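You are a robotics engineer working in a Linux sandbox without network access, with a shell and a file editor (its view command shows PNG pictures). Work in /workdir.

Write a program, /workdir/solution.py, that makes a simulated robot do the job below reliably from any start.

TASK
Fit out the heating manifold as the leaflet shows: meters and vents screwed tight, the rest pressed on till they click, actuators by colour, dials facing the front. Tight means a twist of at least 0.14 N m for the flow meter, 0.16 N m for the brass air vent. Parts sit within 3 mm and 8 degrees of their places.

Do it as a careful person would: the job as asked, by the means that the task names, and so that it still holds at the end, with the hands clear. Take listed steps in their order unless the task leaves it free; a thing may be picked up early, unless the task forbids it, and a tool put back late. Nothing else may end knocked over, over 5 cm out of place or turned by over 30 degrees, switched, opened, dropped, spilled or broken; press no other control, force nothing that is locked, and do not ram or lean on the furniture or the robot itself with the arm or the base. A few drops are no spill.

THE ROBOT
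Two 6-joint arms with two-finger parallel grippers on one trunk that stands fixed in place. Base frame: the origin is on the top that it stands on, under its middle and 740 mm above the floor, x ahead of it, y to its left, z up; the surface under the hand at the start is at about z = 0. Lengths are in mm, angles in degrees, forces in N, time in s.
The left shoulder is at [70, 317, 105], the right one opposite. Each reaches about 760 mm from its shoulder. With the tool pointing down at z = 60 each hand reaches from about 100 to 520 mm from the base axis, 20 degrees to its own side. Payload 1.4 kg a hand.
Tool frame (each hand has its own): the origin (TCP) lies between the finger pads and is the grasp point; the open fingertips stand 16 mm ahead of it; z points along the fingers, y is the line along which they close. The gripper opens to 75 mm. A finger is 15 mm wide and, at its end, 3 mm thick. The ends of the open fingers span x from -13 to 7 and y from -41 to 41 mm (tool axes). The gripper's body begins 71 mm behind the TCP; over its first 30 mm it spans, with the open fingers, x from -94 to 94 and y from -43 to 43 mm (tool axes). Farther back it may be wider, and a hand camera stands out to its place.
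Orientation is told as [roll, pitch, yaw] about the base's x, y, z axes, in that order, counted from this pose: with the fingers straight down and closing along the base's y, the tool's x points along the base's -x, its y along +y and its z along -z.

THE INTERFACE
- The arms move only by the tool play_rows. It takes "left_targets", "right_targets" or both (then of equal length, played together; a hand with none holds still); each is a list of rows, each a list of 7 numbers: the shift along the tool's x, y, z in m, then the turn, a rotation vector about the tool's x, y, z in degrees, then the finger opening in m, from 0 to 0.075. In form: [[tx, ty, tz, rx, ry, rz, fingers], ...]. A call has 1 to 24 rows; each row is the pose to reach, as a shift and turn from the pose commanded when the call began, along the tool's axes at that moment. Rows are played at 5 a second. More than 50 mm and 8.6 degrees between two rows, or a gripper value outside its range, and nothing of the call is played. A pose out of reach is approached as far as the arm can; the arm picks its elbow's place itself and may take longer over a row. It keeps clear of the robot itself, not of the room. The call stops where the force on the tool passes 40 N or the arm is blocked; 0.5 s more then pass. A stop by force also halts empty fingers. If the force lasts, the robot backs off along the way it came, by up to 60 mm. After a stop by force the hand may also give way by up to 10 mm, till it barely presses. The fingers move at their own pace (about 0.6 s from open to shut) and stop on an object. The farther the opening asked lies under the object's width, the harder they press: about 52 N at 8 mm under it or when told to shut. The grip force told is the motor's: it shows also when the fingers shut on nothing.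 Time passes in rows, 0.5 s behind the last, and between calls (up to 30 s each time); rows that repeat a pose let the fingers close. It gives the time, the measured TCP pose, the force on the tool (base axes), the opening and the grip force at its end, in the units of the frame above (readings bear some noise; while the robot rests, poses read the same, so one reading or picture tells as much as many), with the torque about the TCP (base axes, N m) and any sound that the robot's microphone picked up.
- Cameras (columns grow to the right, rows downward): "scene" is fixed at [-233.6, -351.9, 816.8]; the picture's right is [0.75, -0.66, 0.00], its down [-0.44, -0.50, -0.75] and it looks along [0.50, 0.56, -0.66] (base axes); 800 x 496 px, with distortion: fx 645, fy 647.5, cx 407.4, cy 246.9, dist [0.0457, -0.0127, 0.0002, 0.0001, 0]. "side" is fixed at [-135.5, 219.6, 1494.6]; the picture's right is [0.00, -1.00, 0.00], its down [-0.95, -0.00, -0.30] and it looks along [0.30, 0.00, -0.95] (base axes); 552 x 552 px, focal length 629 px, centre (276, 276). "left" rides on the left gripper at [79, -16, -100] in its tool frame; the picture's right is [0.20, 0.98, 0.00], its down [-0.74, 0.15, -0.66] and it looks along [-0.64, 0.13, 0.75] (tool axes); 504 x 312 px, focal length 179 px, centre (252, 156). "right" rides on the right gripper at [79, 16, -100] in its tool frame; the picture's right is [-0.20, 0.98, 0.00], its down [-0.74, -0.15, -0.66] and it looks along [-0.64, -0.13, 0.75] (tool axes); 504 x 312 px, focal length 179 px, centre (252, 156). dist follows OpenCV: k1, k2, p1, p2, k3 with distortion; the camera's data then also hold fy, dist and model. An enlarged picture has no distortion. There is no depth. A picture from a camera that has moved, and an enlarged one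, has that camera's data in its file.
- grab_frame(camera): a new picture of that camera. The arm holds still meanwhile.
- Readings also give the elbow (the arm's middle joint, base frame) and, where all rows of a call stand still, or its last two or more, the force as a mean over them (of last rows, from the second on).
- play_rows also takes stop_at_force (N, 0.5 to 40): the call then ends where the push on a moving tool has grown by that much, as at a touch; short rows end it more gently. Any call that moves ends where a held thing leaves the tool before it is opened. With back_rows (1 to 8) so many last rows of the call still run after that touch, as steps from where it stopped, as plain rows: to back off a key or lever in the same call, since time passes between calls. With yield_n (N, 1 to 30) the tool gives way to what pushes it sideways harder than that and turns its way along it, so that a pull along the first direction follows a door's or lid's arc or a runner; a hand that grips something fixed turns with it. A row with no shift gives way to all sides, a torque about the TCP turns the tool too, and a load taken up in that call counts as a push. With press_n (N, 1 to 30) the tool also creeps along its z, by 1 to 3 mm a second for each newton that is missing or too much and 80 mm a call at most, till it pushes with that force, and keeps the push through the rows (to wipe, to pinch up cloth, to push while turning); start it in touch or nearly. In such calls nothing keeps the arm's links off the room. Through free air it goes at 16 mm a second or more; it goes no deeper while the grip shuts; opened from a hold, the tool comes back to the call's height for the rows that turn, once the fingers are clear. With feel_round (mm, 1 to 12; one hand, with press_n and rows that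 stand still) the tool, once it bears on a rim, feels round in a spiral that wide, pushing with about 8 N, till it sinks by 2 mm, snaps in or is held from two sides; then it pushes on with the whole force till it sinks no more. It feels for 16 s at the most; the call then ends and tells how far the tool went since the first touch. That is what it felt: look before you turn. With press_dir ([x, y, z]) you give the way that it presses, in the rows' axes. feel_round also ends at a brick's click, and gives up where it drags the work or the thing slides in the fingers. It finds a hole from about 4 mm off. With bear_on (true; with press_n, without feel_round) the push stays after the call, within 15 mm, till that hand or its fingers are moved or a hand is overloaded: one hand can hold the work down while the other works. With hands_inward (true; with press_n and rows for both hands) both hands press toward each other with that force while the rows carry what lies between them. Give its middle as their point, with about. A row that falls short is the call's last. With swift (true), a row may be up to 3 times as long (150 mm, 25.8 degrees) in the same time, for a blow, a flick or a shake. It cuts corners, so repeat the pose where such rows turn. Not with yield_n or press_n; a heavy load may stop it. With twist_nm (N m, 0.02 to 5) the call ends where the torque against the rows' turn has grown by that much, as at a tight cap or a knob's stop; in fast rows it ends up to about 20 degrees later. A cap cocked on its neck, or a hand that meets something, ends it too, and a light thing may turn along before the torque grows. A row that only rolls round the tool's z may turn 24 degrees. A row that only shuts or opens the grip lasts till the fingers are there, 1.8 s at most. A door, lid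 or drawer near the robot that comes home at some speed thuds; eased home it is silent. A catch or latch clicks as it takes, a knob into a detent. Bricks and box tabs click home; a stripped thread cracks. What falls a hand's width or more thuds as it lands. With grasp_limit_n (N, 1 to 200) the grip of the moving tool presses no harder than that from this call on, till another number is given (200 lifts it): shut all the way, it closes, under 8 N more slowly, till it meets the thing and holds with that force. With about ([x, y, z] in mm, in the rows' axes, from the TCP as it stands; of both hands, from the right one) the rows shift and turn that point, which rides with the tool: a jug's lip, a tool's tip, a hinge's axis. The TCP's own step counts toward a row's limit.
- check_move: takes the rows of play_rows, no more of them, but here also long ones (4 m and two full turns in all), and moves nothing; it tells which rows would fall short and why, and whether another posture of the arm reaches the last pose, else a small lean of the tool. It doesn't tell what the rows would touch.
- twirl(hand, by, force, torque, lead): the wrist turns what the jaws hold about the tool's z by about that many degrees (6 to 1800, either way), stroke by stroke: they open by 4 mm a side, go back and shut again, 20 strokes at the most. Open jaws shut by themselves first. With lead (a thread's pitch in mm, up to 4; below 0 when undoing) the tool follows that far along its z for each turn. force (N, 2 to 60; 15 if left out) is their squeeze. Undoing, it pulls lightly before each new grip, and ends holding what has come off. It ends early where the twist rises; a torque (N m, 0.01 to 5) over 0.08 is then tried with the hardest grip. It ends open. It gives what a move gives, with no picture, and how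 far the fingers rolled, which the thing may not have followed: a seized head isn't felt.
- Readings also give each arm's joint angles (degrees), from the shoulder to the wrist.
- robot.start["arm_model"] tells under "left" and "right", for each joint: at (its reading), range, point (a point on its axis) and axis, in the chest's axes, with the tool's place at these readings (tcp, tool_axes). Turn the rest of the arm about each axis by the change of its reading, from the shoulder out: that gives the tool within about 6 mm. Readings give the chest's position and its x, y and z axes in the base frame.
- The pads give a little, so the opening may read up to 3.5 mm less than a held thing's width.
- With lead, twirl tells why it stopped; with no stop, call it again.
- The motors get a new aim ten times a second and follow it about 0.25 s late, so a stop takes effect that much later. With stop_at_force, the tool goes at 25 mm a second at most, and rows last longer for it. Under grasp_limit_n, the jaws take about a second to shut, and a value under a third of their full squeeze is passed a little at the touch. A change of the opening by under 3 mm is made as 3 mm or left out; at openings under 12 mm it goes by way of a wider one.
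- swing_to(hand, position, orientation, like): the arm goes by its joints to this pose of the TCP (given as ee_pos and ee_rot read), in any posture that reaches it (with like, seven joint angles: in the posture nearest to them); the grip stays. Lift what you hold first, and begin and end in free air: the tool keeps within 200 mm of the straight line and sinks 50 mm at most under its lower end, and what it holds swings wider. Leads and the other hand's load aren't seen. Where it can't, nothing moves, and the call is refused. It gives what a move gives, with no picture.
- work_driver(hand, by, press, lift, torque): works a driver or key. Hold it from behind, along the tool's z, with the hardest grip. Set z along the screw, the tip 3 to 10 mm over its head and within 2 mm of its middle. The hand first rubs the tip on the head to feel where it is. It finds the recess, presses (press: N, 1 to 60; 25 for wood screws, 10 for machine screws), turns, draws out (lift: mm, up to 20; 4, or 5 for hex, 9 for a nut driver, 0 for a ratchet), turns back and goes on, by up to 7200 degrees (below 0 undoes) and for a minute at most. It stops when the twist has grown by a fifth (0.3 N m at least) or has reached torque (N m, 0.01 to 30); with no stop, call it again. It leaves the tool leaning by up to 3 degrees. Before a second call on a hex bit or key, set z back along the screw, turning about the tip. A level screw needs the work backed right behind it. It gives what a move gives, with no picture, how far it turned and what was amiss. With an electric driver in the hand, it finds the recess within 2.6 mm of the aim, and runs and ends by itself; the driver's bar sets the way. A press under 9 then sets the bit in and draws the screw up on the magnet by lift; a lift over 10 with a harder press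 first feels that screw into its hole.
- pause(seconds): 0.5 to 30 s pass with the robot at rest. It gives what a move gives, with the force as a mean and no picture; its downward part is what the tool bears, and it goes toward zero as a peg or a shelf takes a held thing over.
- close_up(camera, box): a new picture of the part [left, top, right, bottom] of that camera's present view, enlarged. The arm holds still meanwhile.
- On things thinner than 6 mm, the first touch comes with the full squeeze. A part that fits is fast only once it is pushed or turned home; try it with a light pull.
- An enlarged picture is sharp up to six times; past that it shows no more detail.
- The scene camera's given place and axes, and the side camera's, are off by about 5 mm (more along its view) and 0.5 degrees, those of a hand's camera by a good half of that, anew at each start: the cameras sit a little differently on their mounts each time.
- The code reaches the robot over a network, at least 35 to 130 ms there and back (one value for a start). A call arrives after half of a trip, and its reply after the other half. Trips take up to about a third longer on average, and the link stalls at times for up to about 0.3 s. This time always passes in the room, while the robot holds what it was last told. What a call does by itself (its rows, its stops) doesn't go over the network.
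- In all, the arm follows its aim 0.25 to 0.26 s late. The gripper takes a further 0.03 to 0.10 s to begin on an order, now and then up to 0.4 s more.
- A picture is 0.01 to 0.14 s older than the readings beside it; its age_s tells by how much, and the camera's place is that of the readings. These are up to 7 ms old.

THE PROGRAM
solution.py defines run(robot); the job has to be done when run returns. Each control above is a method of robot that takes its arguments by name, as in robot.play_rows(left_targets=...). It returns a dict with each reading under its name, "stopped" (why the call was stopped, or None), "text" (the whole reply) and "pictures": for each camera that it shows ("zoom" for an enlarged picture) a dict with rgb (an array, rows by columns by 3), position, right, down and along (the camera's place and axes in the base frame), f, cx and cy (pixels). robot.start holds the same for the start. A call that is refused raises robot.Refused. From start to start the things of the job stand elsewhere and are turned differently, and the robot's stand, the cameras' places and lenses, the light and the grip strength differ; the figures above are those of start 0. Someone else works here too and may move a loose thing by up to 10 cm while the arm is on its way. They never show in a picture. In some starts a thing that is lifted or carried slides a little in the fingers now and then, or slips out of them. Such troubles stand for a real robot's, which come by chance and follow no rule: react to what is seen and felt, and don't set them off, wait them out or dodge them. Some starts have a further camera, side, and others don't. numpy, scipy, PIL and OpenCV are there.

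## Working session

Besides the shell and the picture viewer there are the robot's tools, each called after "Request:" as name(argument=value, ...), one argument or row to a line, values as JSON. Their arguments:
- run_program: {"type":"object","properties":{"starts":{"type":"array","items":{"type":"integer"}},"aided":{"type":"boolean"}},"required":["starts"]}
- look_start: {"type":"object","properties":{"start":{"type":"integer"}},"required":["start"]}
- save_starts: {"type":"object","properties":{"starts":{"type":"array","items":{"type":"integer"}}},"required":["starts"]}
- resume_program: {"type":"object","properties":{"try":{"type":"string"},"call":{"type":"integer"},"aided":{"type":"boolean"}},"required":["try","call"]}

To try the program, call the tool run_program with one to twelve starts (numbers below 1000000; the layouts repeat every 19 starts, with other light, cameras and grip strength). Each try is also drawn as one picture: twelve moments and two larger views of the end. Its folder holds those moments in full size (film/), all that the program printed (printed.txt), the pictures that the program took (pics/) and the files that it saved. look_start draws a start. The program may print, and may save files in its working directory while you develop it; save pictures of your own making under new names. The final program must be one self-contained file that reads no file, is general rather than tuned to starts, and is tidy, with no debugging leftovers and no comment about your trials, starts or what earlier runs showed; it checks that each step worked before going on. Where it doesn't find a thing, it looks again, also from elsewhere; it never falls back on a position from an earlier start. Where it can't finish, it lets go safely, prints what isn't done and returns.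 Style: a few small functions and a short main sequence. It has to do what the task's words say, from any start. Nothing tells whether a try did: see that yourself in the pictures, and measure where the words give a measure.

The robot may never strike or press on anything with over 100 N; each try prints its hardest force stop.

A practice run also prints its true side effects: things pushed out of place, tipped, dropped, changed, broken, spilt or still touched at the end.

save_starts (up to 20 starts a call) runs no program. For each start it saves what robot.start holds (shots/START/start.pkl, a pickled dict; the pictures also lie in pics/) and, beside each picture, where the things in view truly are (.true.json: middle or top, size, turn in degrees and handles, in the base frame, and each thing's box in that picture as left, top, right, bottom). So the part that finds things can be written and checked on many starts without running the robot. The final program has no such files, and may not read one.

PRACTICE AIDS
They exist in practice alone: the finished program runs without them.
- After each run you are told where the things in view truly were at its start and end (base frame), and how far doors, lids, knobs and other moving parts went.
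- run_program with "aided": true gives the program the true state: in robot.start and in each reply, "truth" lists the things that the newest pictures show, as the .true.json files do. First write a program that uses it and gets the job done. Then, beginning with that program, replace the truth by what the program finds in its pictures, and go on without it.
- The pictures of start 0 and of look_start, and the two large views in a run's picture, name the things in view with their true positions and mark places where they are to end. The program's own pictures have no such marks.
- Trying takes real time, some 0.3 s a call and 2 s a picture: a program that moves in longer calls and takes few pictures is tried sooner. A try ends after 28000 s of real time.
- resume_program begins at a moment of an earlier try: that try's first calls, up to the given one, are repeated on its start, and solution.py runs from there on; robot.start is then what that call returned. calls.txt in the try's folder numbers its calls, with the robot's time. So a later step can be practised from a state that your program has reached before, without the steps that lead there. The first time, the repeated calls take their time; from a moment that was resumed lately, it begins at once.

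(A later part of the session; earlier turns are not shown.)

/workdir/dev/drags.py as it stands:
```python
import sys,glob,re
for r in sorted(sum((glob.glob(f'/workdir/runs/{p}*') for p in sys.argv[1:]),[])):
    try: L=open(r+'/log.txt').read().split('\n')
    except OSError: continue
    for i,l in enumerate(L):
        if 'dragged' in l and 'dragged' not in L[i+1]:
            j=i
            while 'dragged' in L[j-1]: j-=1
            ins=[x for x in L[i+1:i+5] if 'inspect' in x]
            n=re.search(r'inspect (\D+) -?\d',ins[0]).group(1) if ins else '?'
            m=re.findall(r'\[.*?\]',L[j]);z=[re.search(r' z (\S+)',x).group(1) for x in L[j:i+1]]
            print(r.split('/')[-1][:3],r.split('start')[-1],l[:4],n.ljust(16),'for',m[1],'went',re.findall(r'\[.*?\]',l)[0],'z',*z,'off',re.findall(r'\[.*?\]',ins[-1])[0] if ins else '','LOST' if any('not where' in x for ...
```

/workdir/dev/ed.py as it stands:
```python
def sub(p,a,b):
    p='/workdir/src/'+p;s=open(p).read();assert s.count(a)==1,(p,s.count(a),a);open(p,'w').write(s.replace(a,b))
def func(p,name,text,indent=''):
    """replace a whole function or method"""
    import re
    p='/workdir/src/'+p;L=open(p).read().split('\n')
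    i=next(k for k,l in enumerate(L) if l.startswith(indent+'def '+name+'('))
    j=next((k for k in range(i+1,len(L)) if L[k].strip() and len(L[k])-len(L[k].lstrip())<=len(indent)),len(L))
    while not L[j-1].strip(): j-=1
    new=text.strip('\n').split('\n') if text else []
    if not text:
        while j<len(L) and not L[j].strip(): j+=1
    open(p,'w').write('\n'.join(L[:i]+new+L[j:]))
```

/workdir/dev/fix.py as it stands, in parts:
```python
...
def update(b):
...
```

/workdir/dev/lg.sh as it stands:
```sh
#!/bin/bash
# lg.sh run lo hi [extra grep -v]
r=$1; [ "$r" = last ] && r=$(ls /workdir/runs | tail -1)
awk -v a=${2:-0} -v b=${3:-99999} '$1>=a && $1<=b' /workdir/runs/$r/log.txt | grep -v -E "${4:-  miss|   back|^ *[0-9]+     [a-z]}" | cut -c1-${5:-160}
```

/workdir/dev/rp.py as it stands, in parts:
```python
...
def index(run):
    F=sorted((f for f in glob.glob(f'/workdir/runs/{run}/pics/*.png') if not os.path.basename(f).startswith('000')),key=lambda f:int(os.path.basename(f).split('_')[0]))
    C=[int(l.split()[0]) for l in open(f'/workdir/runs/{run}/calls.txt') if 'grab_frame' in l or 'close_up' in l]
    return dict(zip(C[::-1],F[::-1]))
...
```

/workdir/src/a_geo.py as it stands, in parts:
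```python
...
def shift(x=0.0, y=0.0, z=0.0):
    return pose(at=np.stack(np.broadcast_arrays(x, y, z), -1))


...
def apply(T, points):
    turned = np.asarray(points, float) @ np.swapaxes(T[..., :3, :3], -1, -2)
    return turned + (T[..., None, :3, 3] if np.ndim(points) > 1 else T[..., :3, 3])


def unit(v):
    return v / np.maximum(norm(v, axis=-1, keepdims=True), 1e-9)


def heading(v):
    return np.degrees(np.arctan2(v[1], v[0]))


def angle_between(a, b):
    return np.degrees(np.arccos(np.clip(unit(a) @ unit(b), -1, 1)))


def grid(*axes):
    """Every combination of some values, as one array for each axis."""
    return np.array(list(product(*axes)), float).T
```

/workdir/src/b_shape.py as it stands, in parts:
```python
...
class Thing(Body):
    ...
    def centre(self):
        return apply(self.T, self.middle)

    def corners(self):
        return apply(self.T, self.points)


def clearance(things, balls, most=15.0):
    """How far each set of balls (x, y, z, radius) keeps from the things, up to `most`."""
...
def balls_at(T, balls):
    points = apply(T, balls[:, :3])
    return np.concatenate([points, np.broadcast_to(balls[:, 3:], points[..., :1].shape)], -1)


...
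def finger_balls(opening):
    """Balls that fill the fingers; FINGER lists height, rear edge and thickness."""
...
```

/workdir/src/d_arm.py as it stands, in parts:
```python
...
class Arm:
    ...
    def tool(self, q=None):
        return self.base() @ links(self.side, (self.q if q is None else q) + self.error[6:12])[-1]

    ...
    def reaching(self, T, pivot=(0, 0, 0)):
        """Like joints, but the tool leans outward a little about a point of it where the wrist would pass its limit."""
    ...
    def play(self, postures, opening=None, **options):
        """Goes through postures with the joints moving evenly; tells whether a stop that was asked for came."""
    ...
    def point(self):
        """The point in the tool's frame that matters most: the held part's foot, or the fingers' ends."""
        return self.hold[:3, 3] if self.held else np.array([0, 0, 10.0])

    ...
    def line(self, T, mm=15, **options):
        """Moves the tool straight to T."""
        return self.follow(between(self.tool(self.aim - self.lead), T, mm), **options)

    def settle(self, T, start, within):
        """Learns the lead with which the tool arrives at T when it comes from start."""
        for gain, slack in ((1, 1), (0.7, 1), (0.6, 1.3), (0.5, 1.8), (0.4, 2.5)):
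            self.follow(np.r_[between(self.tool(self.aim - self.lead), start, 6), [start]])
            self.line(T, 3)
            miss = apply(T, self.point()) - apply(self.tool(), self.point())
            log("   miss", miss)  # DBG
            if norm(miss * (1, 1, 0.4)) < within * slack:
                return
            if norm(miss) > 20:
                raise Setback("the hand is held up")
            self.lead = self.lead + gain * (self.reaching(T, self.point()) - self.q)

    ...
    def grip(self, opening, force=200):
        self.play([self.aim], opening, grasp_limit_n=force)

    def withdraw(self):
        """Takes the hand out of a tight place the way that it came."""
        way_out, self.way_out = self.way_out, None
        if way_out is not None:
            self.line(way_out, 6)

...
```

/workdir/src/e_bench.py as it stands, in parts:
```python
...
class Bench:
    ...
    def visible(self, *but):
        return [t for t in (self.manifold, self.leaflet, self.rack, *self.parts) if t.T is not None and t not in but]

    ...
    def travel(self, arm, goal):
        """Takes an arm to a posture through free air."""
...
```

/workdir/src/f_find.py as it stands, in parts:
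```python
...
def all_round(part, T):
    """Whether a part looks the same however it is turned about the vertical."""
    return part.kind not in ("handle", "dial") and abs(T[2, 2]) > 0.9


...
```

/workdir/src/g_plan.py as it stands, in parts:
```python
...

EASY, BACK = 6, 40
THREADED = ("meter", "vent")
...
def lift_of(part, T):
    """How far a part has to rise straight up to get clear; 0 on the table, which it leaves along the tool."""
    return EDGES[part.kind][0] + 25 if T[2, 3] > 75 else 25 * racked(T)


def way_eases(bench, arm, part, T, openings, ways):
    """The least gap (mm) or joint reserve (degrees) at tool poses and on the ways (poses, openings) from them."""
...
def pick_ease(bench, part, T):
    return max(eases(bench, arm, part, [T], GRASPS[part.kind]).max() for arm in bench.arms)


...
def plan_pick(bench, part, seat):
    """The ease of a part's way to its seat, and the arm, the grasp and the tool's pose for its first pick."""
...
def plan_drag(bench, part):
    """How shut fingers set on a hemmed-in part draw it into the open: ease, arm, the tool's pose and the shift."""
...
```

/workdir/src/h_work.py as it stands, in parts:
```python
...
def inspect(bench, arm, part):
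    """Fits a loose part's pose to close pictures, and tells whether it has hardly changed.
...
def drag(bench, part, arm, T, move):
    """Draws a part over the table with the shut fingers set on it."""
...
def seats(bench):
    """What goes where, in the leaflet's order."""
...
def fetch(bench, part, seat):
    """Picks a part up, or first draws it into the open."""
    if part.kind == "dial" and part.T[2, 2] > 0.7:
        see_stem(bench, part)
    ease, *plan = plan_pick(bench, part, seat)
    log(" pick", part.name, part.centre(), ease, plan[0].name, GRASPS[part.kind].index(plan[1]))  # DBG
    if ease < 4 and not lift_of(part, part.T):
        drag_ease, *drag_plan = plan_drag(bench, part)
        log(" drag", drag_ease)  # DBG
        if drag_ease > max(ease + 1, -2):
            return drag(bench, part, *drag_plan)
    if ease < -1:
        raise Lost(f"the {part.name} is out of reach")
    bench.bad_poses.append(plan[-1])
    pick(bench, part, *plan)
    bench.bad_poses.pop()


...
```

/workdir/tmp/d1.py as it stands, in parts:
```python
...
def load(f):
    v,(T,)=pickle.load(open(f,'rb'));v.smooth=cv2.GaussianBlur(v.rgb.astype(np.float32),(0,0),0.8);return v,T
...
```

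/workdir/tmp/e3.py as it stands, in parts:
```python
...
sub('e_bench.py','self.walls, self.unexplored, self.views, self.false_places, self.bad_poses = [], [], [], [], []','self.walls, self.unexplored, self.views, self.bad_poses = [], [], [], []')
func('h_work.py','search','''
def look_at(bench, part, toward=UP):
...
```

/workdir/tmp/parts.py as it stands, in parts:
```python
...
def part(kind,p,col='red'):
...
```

```bash
cd /workdir; cat > tmp/e1.py <<'EOF'
import sys;sys.path[:0]=['/workdir/dev']
from ed import *
func('g_plan.py','plan_drag','''
def shove_starts(bench, part, way):
    """Where shut fingers can begin to shove a part one way: just behind it or, less surely, set on its top.

    Gives arms, tool poses, their eases, and how far the fingers go before the part follows.
    """
    azimuth, lean, roll = grid(range(0, 360, 30), (0, 12, 24, 36, 48), range(0, 360, 30))
    turns = rz(azimuth) @ ry(-lean) @ rz(roll - azimuth) @ DOWN @ shift(z=-16)
    middle, balls = apply(part.T, part.bulk), balls_at(part.T, part.balls)
    ahead, aside = apply(inv(shift(*middle) @ rz(heading(way))), balls[:, :3])[:, :2].T
    behind = (middle + way * ((ahead - balls[:, 3])[abs(aside) < balls[:, 3] + 8].min() - 13)) * (1, 1, 0) + 4 * UP
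    hollow = part.kind == "collar" and all_round(part, part.T)
    top = np.r_[middle[:2], part.corners()[:, 2].max() - 5 * hollow]
    for place, cost, slack in ((behind, 0, 9), (top, 0 if hollow else 4, 0)):
        T = shift(*place) @ turns
        T = T[clearance([part], balls_at(T, finger_balls(0))) > 3] if slack else T
        for arm in bench.arms if len(T) else ():
            yield arm, T, way_eases(bench, arm, part, T, 0, [(T @ shift(z=-BACK), 0)]), cost, slack


def plan_shove(bench, part):
    """How shut fingers shove a hemmed-in part into the open: ease, arm, the tool's pose and its shift."""
    things, options, best = [*bench.visible(part), *bench.walls, *STAND], [], (-99, None, None, None)
    for direction, length in product(range(0, 360, 20), (35, 65, 105)):
        way = apply(rz(direction), (1, 0, 0))
        path = shift(*np.outer(way * length, np.linspace(0, 1, 8)))
        gaps = clearance(things, balls_at(path @ part.T, part.balls), 8)
        if gaps.min() > min(gaps[0], 3) - 2 and gaps[-1] >= 8:
            after = pick_ease(bench, part, path[-1] @ part.T) - 1
            options.append((after, after / 10 + gaps.mean() / 4 - length / 70 - 2, way, length))
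    for after, bonus, way, length in sorted(options, key=lambda option: -option[0] - option[1]):
        for arm, T, ease, cost, slack in shove_starts(bench, part, way) if after + bonus > best[0] else ():
            k, path = np.argsort(-ease + T[:, 2, 2])[:60], shift(*np.outer(way * (length + slack), (1, 0.8, 0.55, 0.3)))
            ease = np.minimum(ease[k], way_eases(bench, arm, part, path[0] @ T[k], 0, [(S @ T[k], 0) for S in path[1:]]))
            ease = ease - 2 * (1 + T[k, 2, 2])
            best = max(best, (min(ease.max(), after) + bonus - cost, arm, T[k[ease.argmax()]], path[0]), key=lambda b: b[0])
    return best
''')
EOF
python tmp/e1.py; cat > tmp/t4.py <<'EOF'
import sys;sys.path[:0]=['/workdir/src','/workdir/dev']
from h_work import *
import pickle,fix,time
for L in map(int,sys.argv[1:]):
    b=fix.update(pickle.load(open(f'tmp/L{L}.pkl','rb')));S=seats(b);out='';o2=''
    for name,seat in S:
        sp=[p for p in b.parts if p.name==name and not p.fitted and p.T is not None]
        if not sp: continue
        p=max(sp,key=lambda p:pick_ease(b,p,p.T));e=plan_pick(b,p,seat)[0]
        if e<4 and not lift_of(p,p.T):
            t=time.time();d,a,T,M=plan_shove(b,p)
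            print(L,name,p.centre().round(),f'{e:.1f} -> {d:.1f}',*(() if a is None else (a.name,'tip z',apply(T,(0,0,16))[2].round(),'lean',angle_between(-T[:3,2],UP).round(),'move',M[:2,3].round())),f'{time.time()-t:.1f}s',flush=True)
        p.T=seat;p.fitted=p.seated=True
EOF
python tmp/t4.py 0 1 3 4 6 > tmp/a.txt 2>&1 & python tmp/t4.py 7 10 14 15 16 18 > tmp/b.txt 2>&1; wait; cat tmp/a.txt tmp/b.txt
```

```text
0 blue handle [626. 552.   9.] -102.5 -> 5.8 left tip z 4.0 lean 36.0 move [-34.  28.] 5.3s
1 green actuator [321. 519.  26.] -102.4 -> -3.8 left tip z 52.0 lean 12.0 move [ 18. 103.] 3.9s
1 yellow actuator [382. 807.  21.] 0.7 -> -7.4 left tip z 42.0 lean 36.0 move [-61.  22.] 3.6s
1 purple actuator [446. 559.  21.] 2.1 -> 6.0 left tip z 42.0 lean 24.0 move [35.  0.] 7.1s
1 red handle [538. 406.   9.] -102.5 -> 8.4 left tip z 4.0 lean 12.0 move [-22. -38.] 5.0s
3 red handle [157. 360.   9.] -102.5 -> 7.4 left tip z 4.0 lean 12.0 move [  8. -43.] 8.5s
3 dial [ 157. -230.    7.] -0.6 -> 3.3 right tip z 14.0 lean 24.0 move [33. 12.] 8.2s
3 dial [ 280. -349.    8.] -1.2 -> 3.3 right tip z 15.0 lean 24.0 move [-99. -36.] 3.1s
4 dial [ 366. -441.    7.] 3.3 -> 2.7 right tip z 14.0 lean 24.0 move [ 27. -22.] 4.9s
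6 green actuator [324. -50.  26.] -3.2 -> 2.3 left tip z 52.0 lean 48.0 move [18. 30.] 8.5s
6 red handle [ 233. -254.    8.] -102.5 -> 4.8 right tip z 4.0 lean 36.0 move [-37.  64.] 3.1s
7 dial [ 446. -363.    8.] 0.3 -> 3.5 right tip z 4.0 lean 12.0 move [13. 73.] 6.6s
10 dial [441. 166.   7.] 0.1 -> 3.8 left tip z 14.0 lean 24.0 move [ 27. -22.] 8.9s
15 green actuator [308.  77.  21.] -0.3 -> 6.2 left tip z 42.0 lean 12.0 move [-11.  64.] 6.8s
16 green actuator [360.  -9.  21.] 2.9 -> 8.5 left tip z 4.0 lean 24.0 move [-114.    0.] 9.6s
16 dial [ 276. -477.    7.] -102.5 -> 0.9 right tip z 14.0 lean 12.0 move [ 99. -36.] 1.6s
18 dial [ 230. -380.    8.] 0.5 -> 4.5 right tip z 15.0 lean 24.0 move [-33. -56.] 7.1s
```

```bash
cd /workdir; cat > tmp/e1.py <<'EOF'
import sys;sys.path[:0]=['/workdir/dev']
from ed import *
sub('g_plan.py','''    behind = (middle + way * ((ahead - balls[:, 3])[abs(aside) < balls[:, 3] + 8].min() - 13)) * (1, 1, 0) + 4 * UP
    hollow = part.kind == "collar" and all_round(part, part.T)
    top = np.r_[middle[:2], part.corners()[:, 2].max() - 5 * hollow]
    for place, cost, slack in ((behind, 0, 9), (top, 0 if hollow else 4, 0)):
''','''    behind = middle + way * ((ahead - balls[:, 3])[abs(aside) < balls[:, 3] + 8].min() - 13)
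    hollow, top = part.kind == "collar" and all_round(part, part.T), part.corners()[:, 2].max()
    for place, cost, slack in (((*behind[:2], 0.28 * top), 0, 9), ((*middle[:2], top - 5 * hollow), 0 if hollow else COST, 0)):
''')
sub('g_plan.py','EASY, BACK = 6, 40','EASY, BACK, COST = 6, 40, 4')
EOF
python tmp/e1.py; sed -i 's/^for L in map/import g_plan;g_plan.COST=40\nfor L in map/' tmp/t4.py; python tmp/t4.py 1 3 4 6 > tmp/a.txt 2>&1 & python tmp/t4.py 10 15 16 18 > tmp/b.txt 2>&1; wait; cat tmp/a.txt tmp/b.txt
```

```text
1 green actuator [321. 519.  26.] -102.4 -> -39.8 left tip z 52.0 lean 12.0 move [ 18. 103.] 3.7s
1 yellow actuator [382. 807.  21.] 0.7 -> -43.4 left tip z 42.0 lean 36.0 move [-61.  22.] 3.0s
1 purple actuator [446. 559.  21.] 2.1 -> 6.2 left tip z 12.0 lean 24.0 move [22. 38.] 7.2s
1 red handle [538. 406.   9.] -102.5 -> 8.4 left tip z 5.0 lean 12.0 move [-22. -38.] 5.1s
3 red handle [157. 360.   9.] -102.5 -> 7.8 left tip z 5.0 lean 12.0 move [ 34. -28.] 7.3s
3 dial [ 157. -230.    7.] -0.6 -> 3.3 left tip z 4.0 lean 36.0 move [ 22. -38.] 9.5s
3 dial [ 280. -349.    8.] -1.2 -> 3.1 right tip z 4.0 lean 24.0 move [44.  0.] 3.5s
4 dial [ 366. -441.    7.] 3.3 -> -33.3 right tip z 14.0 lean 24.0 move [ 27. -22.] 4.7s
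6 green actuator [324. -50.  26.] -3.2 -> 2.5 left tip z 15.0 lean 48.0 move [ 41. -15.] 5.9s
6 red handle [ 233. -254.    8.] -102.5 -> 5.4 right tip z 5.0 lean 36.0 move [-37.  64.] 2.9s
10 dial [441. 166.   7.] 0.1 -> 1.7 left tip z 4.0 lean 24.0 move [ 22. -38.] 8.9s
15 green actuator [308.  77.  21.] -0.3 -> 5.3 left tip z 12.0 lean 48.0 move [74.  0.] 7.7s
16 green actuator [360.  -9.  21.] 2.9 -> 9.1 right tip z 12.0 lean 36.0 move [114.   0.] 9.6s
16 dial [ 276. -477.    7.] -102.5 -> -35.1 right tip z 14.0 lean 12.0 move [ 99. -36.] 3.0s
18 dial [ 230. -380.    8.] 0.5 -> 1.9 right tip z 4.0 lean 24.0 move [-70. -25.] 6.7s
```

```bash
cd /workdir; cat > tmp/e1.py <<'EOF'
import sys;sys.path[:0]=['/workdir/dev']
from ed import *
sub('g_plan.py','EASY, BACK, COST = 6, 40, 4','EASY, BACK = 6, 40')
sub('g_plan.py','0 if hollow else COST, 0','0 if hollow else 5, 0')
sub('g_plan.py','''    Gives arms, tool poses, their eases, and how far the fingers go before the part follows.''','''    Gives arms, tool poses, their eases, how much they are avoided, and how far the fingers go before the part follows.''')
func('h_work.py','drag','''
def shove(bench, part, arm, T, move):
    """Shoves a part over the table with the shut fingers, which press a little if they are set on its top."""
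    bench.bad_poses.append(T)
    arm.grip(0, 10)
    bench.travel(arm, arm.reaching(T @ shift(z=-BACK)))
    before, on_top = part.centre(), apply(T, (0, 0, 16))[2] > part.centre()[2]
    if not inspect(bench, arm, part):
        return bench.bad_poses.pop()
    T = shift(*(part.centre() - before)) @ T
    arm.way_out = T @ shift(z=-BACK)
    arm.settle(T @ shift(z=-8), T @ shift(z=-22), 1.5)
    arm.line(shift(z=-6 * on_top) @ T, 3)
    start = apply(arm.tool(), arm.point())
    for beyond, depth in ((0, 6), (15, 5), (30, 4)):
        arm.line(shift(*beyond * unit(move[:2, 3]), -depth * on_top) @ move @ T, 4)
        gone = apply(arm.tool(), arm.point()) - start
        log("  dragged", gone, "for", move[:3, 3], "z", arm.tool()[2, 3] - T[2, 3], "top" if on_top else "push", arm.reply[arm.name + "_ft_force"])  # DBG
        if norm(gone[:2] - move[:2, 3]) < 13:
            break
    part.T, arm.lead = shift(*0.85 * gone[:2]) @ part.T, np.zeros(6)
    arm.play([arm.q])
    arm.way_out = shift(z=8) @ arm.tool() @ shift(z=-BACK)
    arm.withdraw()
    inspect(bench, arm, part)
''')
sub('h_work.py','''        drag_ease, *drag_plan = plan_drag(bench, part)
        log(" drag", drag_ease)  # DBG
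        if drag_ease > max(ease + 1, -2):
            return drag(bench, part, *drag_plan)
''','''        shove_ease, *shove_plan = plan_shove(bench, part)
        log(" drag", shove_ease)  # DBG
        if shove_ease > (-9 if ease < -1 else ease + 1):
            return shove(bench, part, *shove_plan)
''')
sub('h_work.py','or first draws it into the open','or first shoves it into the open')
sub('d_arm.py','''        for gain, slack in ((1, 1), (0.7, 1), (0.6, 1.3), (0.5, 1.8), (0.4, 2.5)):''','''        for gain, slack, most in ((1, 1, 20), (0.7, 1, 12), (0.6, 1.3, 9), (0.5, 1.8, 9), (0.4, 2.5, 9)):''')
sub('d_arm.py','''            if norm(miss) > 20:''','''            if norm(miss) > most:''')
EOF
python tmp/e1.py; python - <<'EOF'
import glob,re,numpy as np
# distribution of misses by round in recent runs
R=[[] for _ in range(5)]
for f in glob.glob('/workdir/runs/04[456]*/log.txt')+glob.glob('/workdir/runs/052*/log.txt'):
    prev=-9;k=0
    for l in open(f):
        if '   miss' in l:
            c=int(l[:4]);k=k+1 if c==prev+2 and last_miss else 0;prev=c;last_miss=True
            v=np.array(l[l.index('[')+1:l.index(']')].split(),float);R[min(k,4)].append((np.linalg.norm(v),f.split('/')[-2],c))
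        else: last_miss=False
for r in R:
    r.sort(reverse=True);print(len(r),[(round(float(a),1),b[9:],c) for a,b,c in r[:9]])
EOF
```

```text
1465 [(13.2, '58', 1332), (12.9, '25', 1634), (12.3, '25', 959), (12.0, '29', 1333), (11.9, '31', 964), (11.7, '25', 479), (11.1, '52', 1204), (10.9, '28', 1194), (10.7, '60', 987)]
1069 [(12.5, '58', 1334), (8.7, '60', 1172), (8.4, '31', 926), (7.0, '52', 1327), (6.9, '29', 637), (6.1, '29', 651), (5.6, '58', 1074), (5.5, '19', 950), (5.5, '29', 406)]
432 [(11.8, '58', 1336), (5.4, '60', 1064), (5.4, '31', 1280), (5.3, '26', 787), (5.1, '60', 522), (4.6, '21', 1596), (4.5, '31', 928), (4.5, '29', 1178), (4.3, '22', 1154)]
144 [(10.5, '58', 1338), (6.3, '21', 1325), (5.1, '29', 410), (4.9, '29', 806), (4.7, '26', 927), (4.5, '19', 996), (4.4, '19', 1099), (4.2, '22', 1094), (4.0, '61', 145)]
29 [(10.3, '58', 1340), (5.1, '29', 412), (3.9, '61', 147), (3.9, '24', 1136), (3.7, '22', 1096), (2.2, '29', 808), (2.1, '22', 760), (2.0, '60', 1068), (1.6, '61', 650)]
```

```bash
cd /workdir; echo "steps=range(18);halt=True" > dev/cfg.py; cat solution.py
```

```text
import sys;sys.path[:0]=['/workdir/dev']
from x3 import run
```

Request:
run_program(
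  starts=[77,79,53,54,55,56],
)

```text
start 77: the program ran to its end; ended at 3316 s after 1745 calls; force stops 0; side effects: none; picture: runs/057_start77/film.png
truly, at the start (base frame, mm): flow meter middle [313.0, 130.0, 53.0], turned -107.0 degrees; flow meter middle [294.0, 67.0, 53.0], turned -107.0 degrees; flow meter middle [274.0, 4.0, 53.0], turned -107.0 degrees; flow meter middle [374.0, 111.0, 53.0], turned -107.0 degrees; red locking collar middle [296.0, 691.0, 11.0], turned -148.0 degrees; red locking collar middle [125.0, 426.0, 11.0], turned 54.0 degrees; red locking collar middle [226.0, 485.0, 11.0], turned -59.0 degrees; red locking collar middle [186.0, 767.0, 11.0], turned -169.0 degrees; brass air vent middle [355.0, 48.0, 52.0], turned -107.0 degrees; brass air vent middle [336.0, -15.0, 52.0], turned -107.0 degrees; green actuator middle [322.0, 517.0, 26.0], turned -56.0 degrees; yellow actuator middle [384.0, 804.0, 21.0], turned -3.0 degrees; purple actuator middle [445.0, 557.0, 21.0], turned 51.0 degrees; orange actuator middle [448.0, 659.0, 26.0], turned -78.0 degrees; red valve handle middle [536.0, 404.0, 9.0], turned -78.0 degrees; blue valve handle middle [87.0, 620.0, 9.0], turned -126.0 degrees
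truly, at the end (base frame, mm): flow meter middle [285.0, 260.0, 121.0], turned -9.0 degrees; flow meter middle [285.0, 410.0, 121.0], turned -27.0 degrees; flow meter middle [285.0, 360.0, 121.0], turned -62.0 degrees; flow meter middle [285.0, 310.0, 121.0], turned -26.0 degrees; red locking collar middle [285.0, 310.0, 95.0], turned 136.0 degrees; red locking collar middle [285.0, 360.0, 95.0], turned 130.0 degrees; red locking collar middle [285.0, 410.0, 95.0], turned -101.0 degrees; red locking collar middle [285.0, 260.0, 95.0], turned 119.0 degrees; brass air vent middle [285.0, 194.0, 120.0], turned -84.0 degrees; brass air vent middle [375.0, 194.0, 160.0], turned -56.0 degrees; green actuator middle [375.0, 410.0, 156.0], turned -157.0 degrees; yellow actuator middle [375.0, 360.0, 156.0], turned 154.0 degrees; purple actuator middle [375.0, 310.0, 156.0], turned -158.0 degrees; orange actuator middle [375.0, 260.0, 156.0], turned 148.0 degrees; red valve handle middle [285.0, 532.0, 104.0], turned 90.0 degrees; blue valve handle middle [375.0, 532.0, 144.0], turned 89.0 degrees
steps 18 [] calls 1745 cpu 162 ['1115 stopped in row 24 (left hand): the held thing', '1173 stopped in row 5 (left hand): the held thing ']

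start 79: the program ran to its end; ended at 2943 s after 1544 calls; force stops 0; side effects: none; picture: runs/057_start79/film.png
truly, at the start (base frame, mm): flow meter middle [265.0, -436.0, 53.0], turned -100.0 degrees; flow meter middle [254.0, -501.0, 53.0], turned -100.0 degrees; flow meter middle [243.0, -566.0, 53.0], turned -100.0 degrees; flow meter middle [328.0, -446.0, 53.0], turned -100.0 degrees; red locking collar middle [190.0, 170.0, 11.0], turned -164.0 degrees; red locking collar middle [430.0, 252.0, 11.0], turned -125.0 degrees; red locking collar middle [251.0, 337.0, 11.0], turned 164.0 degrees; red locking collar middle [181.0, -12.0, 11.0], turned 35.0 degrees; brass air vent middle [317.0, -512.0, 52.0], turned -100.0 degrees; brass air vent middle [306.0, -577.0, 52.0], turned -100.0 degrees; green actuator middle [271.0, 113.0, 26.0], turned -61.0 degrees; yellow actuator middle [323.0, 283.0, 21.0], turned -17.0 degrees; purple actuator middle [478.0, 60.0, 26.0], turned -101.0 degrees; orange actuator middle [508.0, 201.0, 26.0], turned -52.0 degrees; red valve handle middle [156.0, 352.0, 9.0], turned 105.0 degrees; blue valve handle middle [545.0, -119.0, 9.0], turned 20.0 degrees
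truly, at the end (base frame, mm): flow meter middle [285.0, -190.0, 121.0], turned 6.0 degrees; flow meter middle [285.0, -90.0, 121.0], turned 77.0 degrees; flow meter middle [285.0, -140.0, 121.0], turned 34.0 degrees; flow meter middle [285.0, -240.0, 121.0], turned 6.0 degrees; red locking collar middle [285.0, -240.0, 95.0], turned 45.0 degrees; red locking collar middle [285.0, -190.0, 95.0], turned -171.0 degrees; red locking collar middle [285.0, -90.0, 95.0], turned 46.0 degrees; red locking collar middle [285.0, -140.0, 95.0], turned -9.0 degrees; brass air vent middle [285.0, -306.0, 120.0], turned 23.0 degrees; brass air vent middle [375.0, -306.0, 160.0], turned 41.0 degrees; green actuator middle [375.0, -90.0, 156.0], turned -104.0 degrees; yellow actuator middle [375.0, -140.0, 156.0], turned 113.0 degrees; purple actuator middle [375.0, -190.0, 156.0], turned -116.0 degrees; orange actuator middle [375.0, -240.0, 156.0], turned -7.0 degrees; red valve handle middle [285.0, 32.0, 104.0], turned 91.0 degrees; blue valve handle middle [375.0, 32.0, 144.0], turned 88.0 degrees
steps 18 [] calls 1543 cpu 140 ['1225 the red handle has turned in the fingers', '1322 a pose is out of reach']

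start 53: the program ran to its end; ended at 3495 s after 1794 calls; force stops 0; side effects: none; picture: runs/057_start53/film.png
truly, at the start (base frame, mm): flow meter middle [262.0, -409.0, 53.0], turned -90.0 degrees; flow meter middle [262.0, -475.0, 53.0], turned -90.0 degrees; flow meter middle [262.0, -541.0, 53.0], turned -90.0 degrees; flow meter middle [326.0, -409.0, 53.0], turned -90.0 degrees; red locking collar middle [201.0, -1.0, 11.0], turned -146.0 degrees; red locking collar middle [548.0, 77.0, 11.0], turned -132.0 degrees; red locking collar middle [43.0, 90.0, 11.0], turned -172.0 degrees; red locking collar middle [352.0, 277.0, 11.0], turned 52.0 degrees; brass air vent middle [326.0, -475.0, 52.0], turned -90.0 degrees; brass air vent middle [326.0, -541.0, 52.0], turned -90.0 degrees; green actuator middle [311.0, 84.0, 21.0], turned 11.0 degrees; yellow actuator middle [271.0, 242.0, 26.0], turned -94.0 degrees; purple actuator middle [450.0, 105.0, 26.0], turned -78.0 degrees; orange actuator middle [384.0, 180.0, 26.0], turned -109.0 degrees; red valve handle middle [200.0, 68.0, 9.0], turned 20.0 degrees; blue valve handle middle [423.0, 241.0, 9.0], turned 8.0 degrees
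truly, at the end (base frame, mm): flow meter middle [285.0, -140.0, 121.0], turned -85.0 degrees; flow meter middle [285.0, -90.0, 121.0], turned -28.0 degrees; flow meter middle [285.0, -240.0, 121.0], turned -74.0 degrees; flow meter middle [285.0, -190.0, 121.0], turned -89.0 degrees; red locking collar middle [285.0, -190.0, 95.0], turned 7.0 degrees; red locking collar middle [285.0, -240.0, 95.0], turned 107.0 degrees; red locking collar middle [285.0, -90.0, 95.0], turned -98.0 degrees; red locking collar middle [285.0, -140.0, 95.0], turned 111.0 degrees; brass air vent middle [375.0, -306.0, 160.0], turned -87.0 degrees; brass air vent middle [285.0, -306.0, 120.0], turned -39.0 degrees; green actuator middle [375.0, -90.0, 156.0], turned 108.0 degrees; yellow actuator middle [375.0, -140.0, 156.0], turned 144.0 degrees; purple actuator middle [375.0, -190.0, 156.0], turned -107.0 degrees; orange actuator middle [375.0, -240.0, 156.0], turned -62.0 degrees; red valve handle middle [285.0, 32.0, 104.0], turned 90.0 degrees; blue valve handle middle [375.0, 32.0, 144.0], turned 91.0 degrees
steps 18 [] calls 1794 cpu 204 ['672 the hand is held up', '944 the green actuator is not where it was', '1024 the green actuator is not where it was', '1168 the yellow actuator is not where it was', '1579 the dial is not where it was']

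start 54: the program ran to its end; ended at 2933 s after 1559 calls; force stops 0; side effects: none; picture: runs/057_start54/film.png
truly, at the start (base frame, mm): flow meter middle [165.0, -481.0, 53.0], turned -112.0 degrees; flow meter middle [141.0, -542.0, 53.0], turned -112.0 degrees; flow meter middle [116.0, -603.0, 53.0], turned -112.0 degrees; flow meter middle [225.0, -505.0, 53.0], turned -112.0 degrees; red locking collar middle [446.0, -74.0, 11.0], turned -51.0 degrees; red locking collar middle [207.0, 138.0, 11.0], turned -172.0 degrees; red locking collar middle [225.0, -228.0, 11.0], turned 165.0 degrees; red locking collar middle [223.0, -33.0, 11.0], turned -163.0 degrees; brass air vent middle [200.0, -566.0, 52.0], turned -112.0 degrees; brass air vent middle [175.0, -627.0, 52.0], turned -112.0 degrees; green actuator middle [363.0, -7.0, 21.0], turned 175.0 degrees; yellow actuator middle [295.0, 136.0, 21.0], turned 38.0 degrees; purple actuator middle [562.0, -37.0, 26.0], turned -60.0 degrees; orange actuator middle [406.0, 117.0, 26.0], turned -75.0 degrees; red valve handle middle [537.0, 229.0, 9.0], turned -157.0 degrees; blue valve handle middle [119.0, -83.0, 9.0], turned -65.0 degrees
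truly, at the end (base frame, mm): flow meter middle [285.0, -340.0, 121.0], turned -8.0 degrees; flow meter middle [285.0, -190.0, 121.0], turned 67.0 degrees; flow meter middle [285.0, -290.0, 121.0], turned 17.0 degrees; flow meter middle [285.0, -240.0, 121.0], turned 6.0 degrees; red locking collar middle [285.0, -240.0, 95.0], turned -83.0 degrees; red locking collar middle [285.0, -290.0, 95.0], turned 112.0 degrees; red locking collar middle [285.0, -340.0, 95.0], turned -45.0 degrees; red locking collar middle [285.0, -190.0, 95.0], turned 156.0 degrees; brass air vent middle [285.0, -406.0, 120.0], turned 22.0 degrees; brass air vent middle [375.0, -406.0, 160.0], turned 14.0 degrees; green actuator middle [375.0, -190.0, 156.0], turned 128.0 degrees; yellow actuator middle [375.0, -240.0, 156.0], turned -166.0 degrees; purple actuator middle [375.0, -290.0, 156.0], turned -163.0 degrees; orange actuator middle [375.0, -340.0, 156.0], turned -164.0 degrees; red valve handle middle [285.0, -68.0, 104.0], turned 92.0 degrees; blue valve handle middle [375.0, -68.0, 144.0], turned 88.0 degrees
steps 18 [] calls 1559 cpu 177 ['848 the green actuator is not where it was', '1430 the dial is not where it was']

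start 55: the program ran to its end; ended at 3121 s after 1695 calls; force stops 0; side effects: none; picture: runs/057_start55/film.png
truly, at the start (base frame, mm): flow meter middle [193.0, 87.0, 53.0], turned -118.0 degrees; flow meter middle [163.0, 29.0, 53.0], turned -118.0 degrees; flow meter middle [132.0, -30.0, 53.0], turned -118.0 degrees; flow meter middle [250.0, 57.0, 53.0], turned -118.0 degrees; red locking collar middle [115.0, 551.0, 11.0], turned -114.0 degrees; red locking collar middle [299.0, 813.0, 11.0], turned -179.0 degrees; red locking collar middle [142.0, 266.0, 11.0], turned 98.0 degrees; red locking collar middle [583.0, 592.0, 11.0], turned 161.0 degrees; brass air vent middle [219.0, -1.0, 52.0], turned -118.0 degrees; brass air vent middle [188.0, -59.0, 52.0], turned -118.0 degrees; green actuator middle [298.0, 512.0, 26.0], turned -123.0 degrees; yellow actuator middle [276.0, 651.0, 21.0], turned 14.0 degrees; purple actuator middle [486.0, 487.0, 21.0], turned -86.0 degrees; orange actuator middle [403.0, 568.0, 26.0], turned -105.0 degrees; red valve handle middle [216.0, 742.0, 9.0], turned -22.0 degrees; blue valve handle middle [442.0, 736.0, 9.0], turned 115.0 degrees
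truly, at the end (base frame, mm): flow meter middle [285.0, 260.0, 121.0], turned -116.0 degrees; flow meter middle [285.0, 210.0, 121.0], turned -115.0 degrees; flow meter middle [285.0, 310.0, 121.0], turned -43.0 degrees; flow meter middle [285.0, 160.0, 121.0], turned -3.0 degrees; red locking collar middle [285.0, 310.0, 95.0], turned -6.0 degrees; red locking collar middle [285.0, 260.0, 95.0], turned -120.0 degrees; red locking collar middle [285.0, 210.0, 95.0], turned 11.0 degrees; red locking collar middle [285.0, 160.0, 95.0], turned 163.0 degrees; brass air vent middle [375.0, 94.0, 160.0], turned -127.0 degrees; brass air vent middle [285.0, 94.0, 120.0], turned -67.0 degrees; green actuator middle [375.0, 310.0, 156.0], turned 146.0 degrees; yellow actuator middle [375.0, 260.0, 156.0], turned 108.0 degrees; purple actuator middle [375.0, 210.0, 156.0], turned 12.0 degrees; orange actuator middle [375.0, 160.0, 156.0], turned -151.0 degrees; red valve handle middle [285.0, 432.0, 104.0], turned 90.0 degrees; blue valve handle middle [375.0, 432.0, 144.0], turned 89.0 degrees
steps 18 [] calls 1695 cpu 143 ['646 the collar is not where it was', '755 stopped in row 21 (left hand): the held thing ', '1243 the purple actuator has turned in the fingers', '1247 stopped in row 1 (left hand): the held thing ', '1574 the dial is not home']

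start 56: the program ran to its end; ended at 2831 s after 1626 calls; force stops 0; side effects: none; picture: runs/057_start56/film.png
truly, at the start (base frame, mm): flow meter middle [203.0, -217.0, 53.0], turned -84.0 degrees; flow meter middle [210.0, -283.0, 53.0], turned -84.0 degrees; flow meter middle [217.0, -349.0, 53.0], turned -84.0 degrees; flow meter middle [266.0, -211.0, 53.0], turned -84.0 degrees; red locking collar middle [614.0, 434.0, 11.0], turned 164.0 degrees; red locking collar middle [328.0, 365.0, 11.0], turned -67.0 degrees; red locking collar middle [185.0, 322.0, 11.0], turned 118.0 degrees; red locking collar middle [336.0, 294.0, 11.0], turned 173.0 degrees; brass air vent middle [273.0, -276.0, 52.0], turned -84.0 degrees; brass air vent middle [280.0, -342.0, 52.0], turned -84.0 degrees; green actuator middle [417.0, 257.0, 26.0], turned -101.0 degrees; yellow actuator middle [297.0, 528.0, 21.0], turned 61.0 degrees; purple actuator middle [452.0, 324.0, 26.0], turned -110.0 degrees; orange actuator middle [258.0, 344.0, 26.0], turned -63.0 degrees; red valve handle middle [152.0, 424.0, 9.0], turned -157.0 degrees; blue valve handle middle [566.0, 342.0, 9.0], turned 44.0 degrees
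truly, at the end (base frame, mm): flow meter middle [285.0, 60.0, 121.0], turned -75.0 degrees; flow meter middle [285.0, -40.0, 121.0], turned 49.0 degrees; flow meter middle [285.0, 10.0, 121.0], turned 59.0 degrees; flow meter middle [285.0, 110.0, 121.0], turned -26.0 degrees; red locking collar middle [285.0, -40.0, 95.0], turned 17.0 degrees; red locking collar middle [285.0, 110.0, 95.0], turned -34.0 degrees; red locking collar middle [285.0, 10.0, 95.0], turned 101.0 degrees; red locking collar middle [285.0, 60.0, 95.0], turned 38.0 degrees; brass air vent middle [285.0, -106.0, 120.0], turned -116.0 degrees; brass air vent middle [375.0, -106.0, 160.0], turned -94.0 degrees; green actuator middle [375.0, 110.0, 156.0], turned -73.0 degrees; yellow actuator middle [375.0, 60.0, 156.0], turned 110.0 degrees; purple actuator middle [375.0, 10.0, 156.0], turned -156.0 degrees; orange actuator middle [375.0, -40.0, 156.0], turned 159.0 degrees; red valve handle middle [285.0, 232.0, 104.0], turned 90.0 degrees; blue valve handle middle [375.0, 232.0, 144.0], turned 91.0 degrees
steps 18 [] calls 1626 cpu 105 ['1067 the manifold is not seen well', '1075 the manifold is not seen well', '1083 the manifold is not seen well', '1382 a pose is out of reach']
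```

```bash
cd /workdir; sed -i "s/'z',\*z,/'z',*z,'push' if 'push' in l else 'top',/" dev/drags.py; python dev/drags.py 057 | cut -c5-150; grep -h "check dial" runs/057_*/log.txt | awk '{print $1,$4,$0}' | sed -E 's/^([0-9]+ [0-9.]+).* ([-0-9.]+) ?\] thought.*print ([0-9.]+).*/\1 yaw \2 print \3;/' | tr '\n' ' '; echo; dev/lg.sh 057_start55 1545 1600 "  miss|   back|^ *[0-9]+     [a-z]|   at |  seat" 130
```

```text
53  917 green actuator   for [74.  0.  0.] went [68.9  0.2 -4.2] z -3.75 push off [-20.6 -16.8   0.1] 
53  938 green actuator   for [-52.5  90.9   0. ] went [-50.2  91.6  -4.9] z -5.83 top off [33.7 17.5 -1.5] LOST
53  984 green actuator   for [-32.5  56.3   0. ] went [-30.7  55.4  -9.7] z -10.64 top off [ 24.4 -31.8   0.6] 
53 1000 green actuator   for [-32.5  56.3   0. ] went [-32.4  52.4  -9. ] z -11.41 top off [ 11.7 -27.5  -0.7] 
53 1018 green actuator   for [-32.5  56.3   0. ] went [-30.6  53.3  -9.2] z -11.21 top off [35.8 24.   4.3] LOST
53 1065 green actuator   for [-11.3  64.    0. ] went [-7.  64.7 -9.9] z -10.78 top off [  6.9 -40.2   0.1] 
53 1081 green actuator   for [-32.5  56.3   0. ] went [-28.   55.4  -8.6] z -11.47 top off [ 0.3 -0.1 -0.3] 
54  825 green actuator   for [-114.    0.    0.] went [-114.5   -1.    -7. ] z -5.56 push off [ 14.5 -20.7   0.1] 
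54  842 green actuator   for [69.5 25.3  0. ] went [69.6 23.6  3.1] z 2.81 push off [-20.   17.2  -3.3] LOST
54  887 green actuator   for [ 6.1 34.5  0. ] went [ 4.3 24.7  0.7] z 2.05 top off [-2.8 -2.  -1.1] 
54  901 green actuator   for [74.  0.  0.] went [74.8 -3.4  0.6] z -1.47 push off [ -9.6 -22.6  -0.4] 
54  917 green actuator   for [ 69.5 -25.3   0. ] went [ 70.5 -27.9   0.3] z -0.40 push off [-28.8 -12.    0.9] 
54  935 green actuator   for [-19.8 112.3   0. ] went [-24.1 110.6  -3.8] z -5.11 push off [23.9 -4.  -1.6] 
54 1408 dial             for [ 98.7 -35.9   0. ] went [ 96.3 -33.7  -5.7] z -9.36 top off [-35.1  10.1   2.1] 
54 1424 dial             for [ 61.1 -22.2   0. ] went [ 60.7 -20.1  -3.7] z -6.59 top off [-31.4  16.4  -2.5] LOST
54 1458 dial             for [ 61.1 -22.2   0. ] went [ 52.3 -18.7  -4.5] z -8.61 top off [-4.6 -1.7  0.4] 
56 1524 dial             for [-69.5 -25.3   0. ] went [-63.9 -21.8  -3.5] z -4.65 push off [ 0.6  0.1 -0.8] 
77  912 green actuator   for [11.3 64.   0. ] went [12.2 52.4  0.2] z -0.35 top off [-0.2  0.1  0.3] 
77  927 green actuator   for [-6.1 34.5  0. ] went [-3.  38.   1.9] z -1.69 0.23 top off [ 1.2 -1.2 -0.1] 
77 1095 purple actuator  for [22.  38.1  0. ] went [20.7 35.9 -1.9] z 0.19 push off [-0.4  2.1 -0.8] 
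77 1385 red handle       for [-22.  -38.1   0. ] went [-20.3 -40.5  -4.2] z -3.22 -3.44 push off [ 1.  -1.  -1.9] 
79 1204 red handle       for [ 33.7 -28.3   0. ] went [ 26.7 -25.9  -4. ] z -3.32 push off [ 1.4 -1.1  0.3] 
79 1301 dial             for [-44.   0.   0.] went [-40.6   0.7  -3.9] z -3.39 push off [5.7 2.7 0.4] 
79 1314 dial             for [44.  0.  0.] went [36.8  2.  -4.1] z -1.95 push off [-4.8  4.   0.6] 
79 1334 dial             for [-98.7 -35.9   0. ] went [-102.1  -32.2    0.2] z -2.05 -2.13 top off [2.6 1.  0.1] 
79 1431 dial             for [ 22.  -38.1   0. ] went [ 19.6 -42.2   3. ] z 4.58 push off [2.7 6.2 0.1] 
1571 0.65 yaw 0.2 print 10.33; 1792 0.67 yaw 0.5 print 9.47; 1396 0.64 yaw 1.2 print 10.44; 1556 0.56 yaw 1.4 print 9.31; 1574 0.54 yaw 2.2 print 11.25; 1595 0.59 yaw -0.5 print 8.11; 1693 0.51 yaw 0.7 print 6.25; 1513 0.59 yaw -2.7 print 11.25; 1624 0.51 yaw -0.5 print 9.97; 1642 0.57 yaw -3.4 print 10.83; 1743 0.52 yaw 3.6 print 10.39; 1419 0.49 yaw -0.7 print 8.61; 1540 0.52 yaw 1.2 print 6.50; 
1545   turned [-1.5  2.6  4.4  0.6 -0.  34.9]
1547   turn dial 34.89 -34.89 670.53 12
1559   grip 38.60 for 40 58.60
1560   turned [-1.6  0.2  5.5  0.2 -0.2  0.4]
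1561    push 10 [-3.  -0.3  2.3] [-1.0, 0.2, 11.3]
1562    push 10 [-3.   0.2  1.9] [-1.3, 0.0, 14.6]
1563    push 17 [-4.9 -0.7 -2.7] [-2.1, -0.4, 18.3]
1564    push 17 [-5.1 -0.8 -4.9] [-2.7, -0.1, 19.9]
1565    push 23 [-7.4 -0.2 -7. ] [-2.7, 0.1, 25.6]
1566    push 28 [-8.  -0.2 -8.8] [-2.0, 0.0, 29.5]
1574   check dial 0.54 [ 1.5  0.1  7.6  0.1 -0.4  2.2] thought 0.17 print 11.25 eye [-98.   7. 157.]
1574 !! SETBACK the dial is not home
1574   turn dial 2.18 -2.18 589.99 2
1584   grip 13.20 for 14 58.20
1585   turned [ 0.6 -1.1  2.2 -0.2 -0.1  0.6]
1586    push 10 [ 0.1 -3.  -5.7] [0.7, 0.9, 6.9]
1587   ! play_rows heard: snap
1587    push 10 [ 0.3 -3.2 -7.9] [0.0, -0.9, 14.1]
1595   check dial 0.59 [ 1.  -0.2  1.   0.  -0.3 -0.5] thought 0.25 print 8.11 eye [-111.   -1.  220.]
1595 == dial
1595  pick dial [167.1 116.    6.9] 5.63 left 63
1600   inspect dial 0.21 0.08 [-0.6  0.3 -1.3] [ 0.1 -0.2 -2.5]
```

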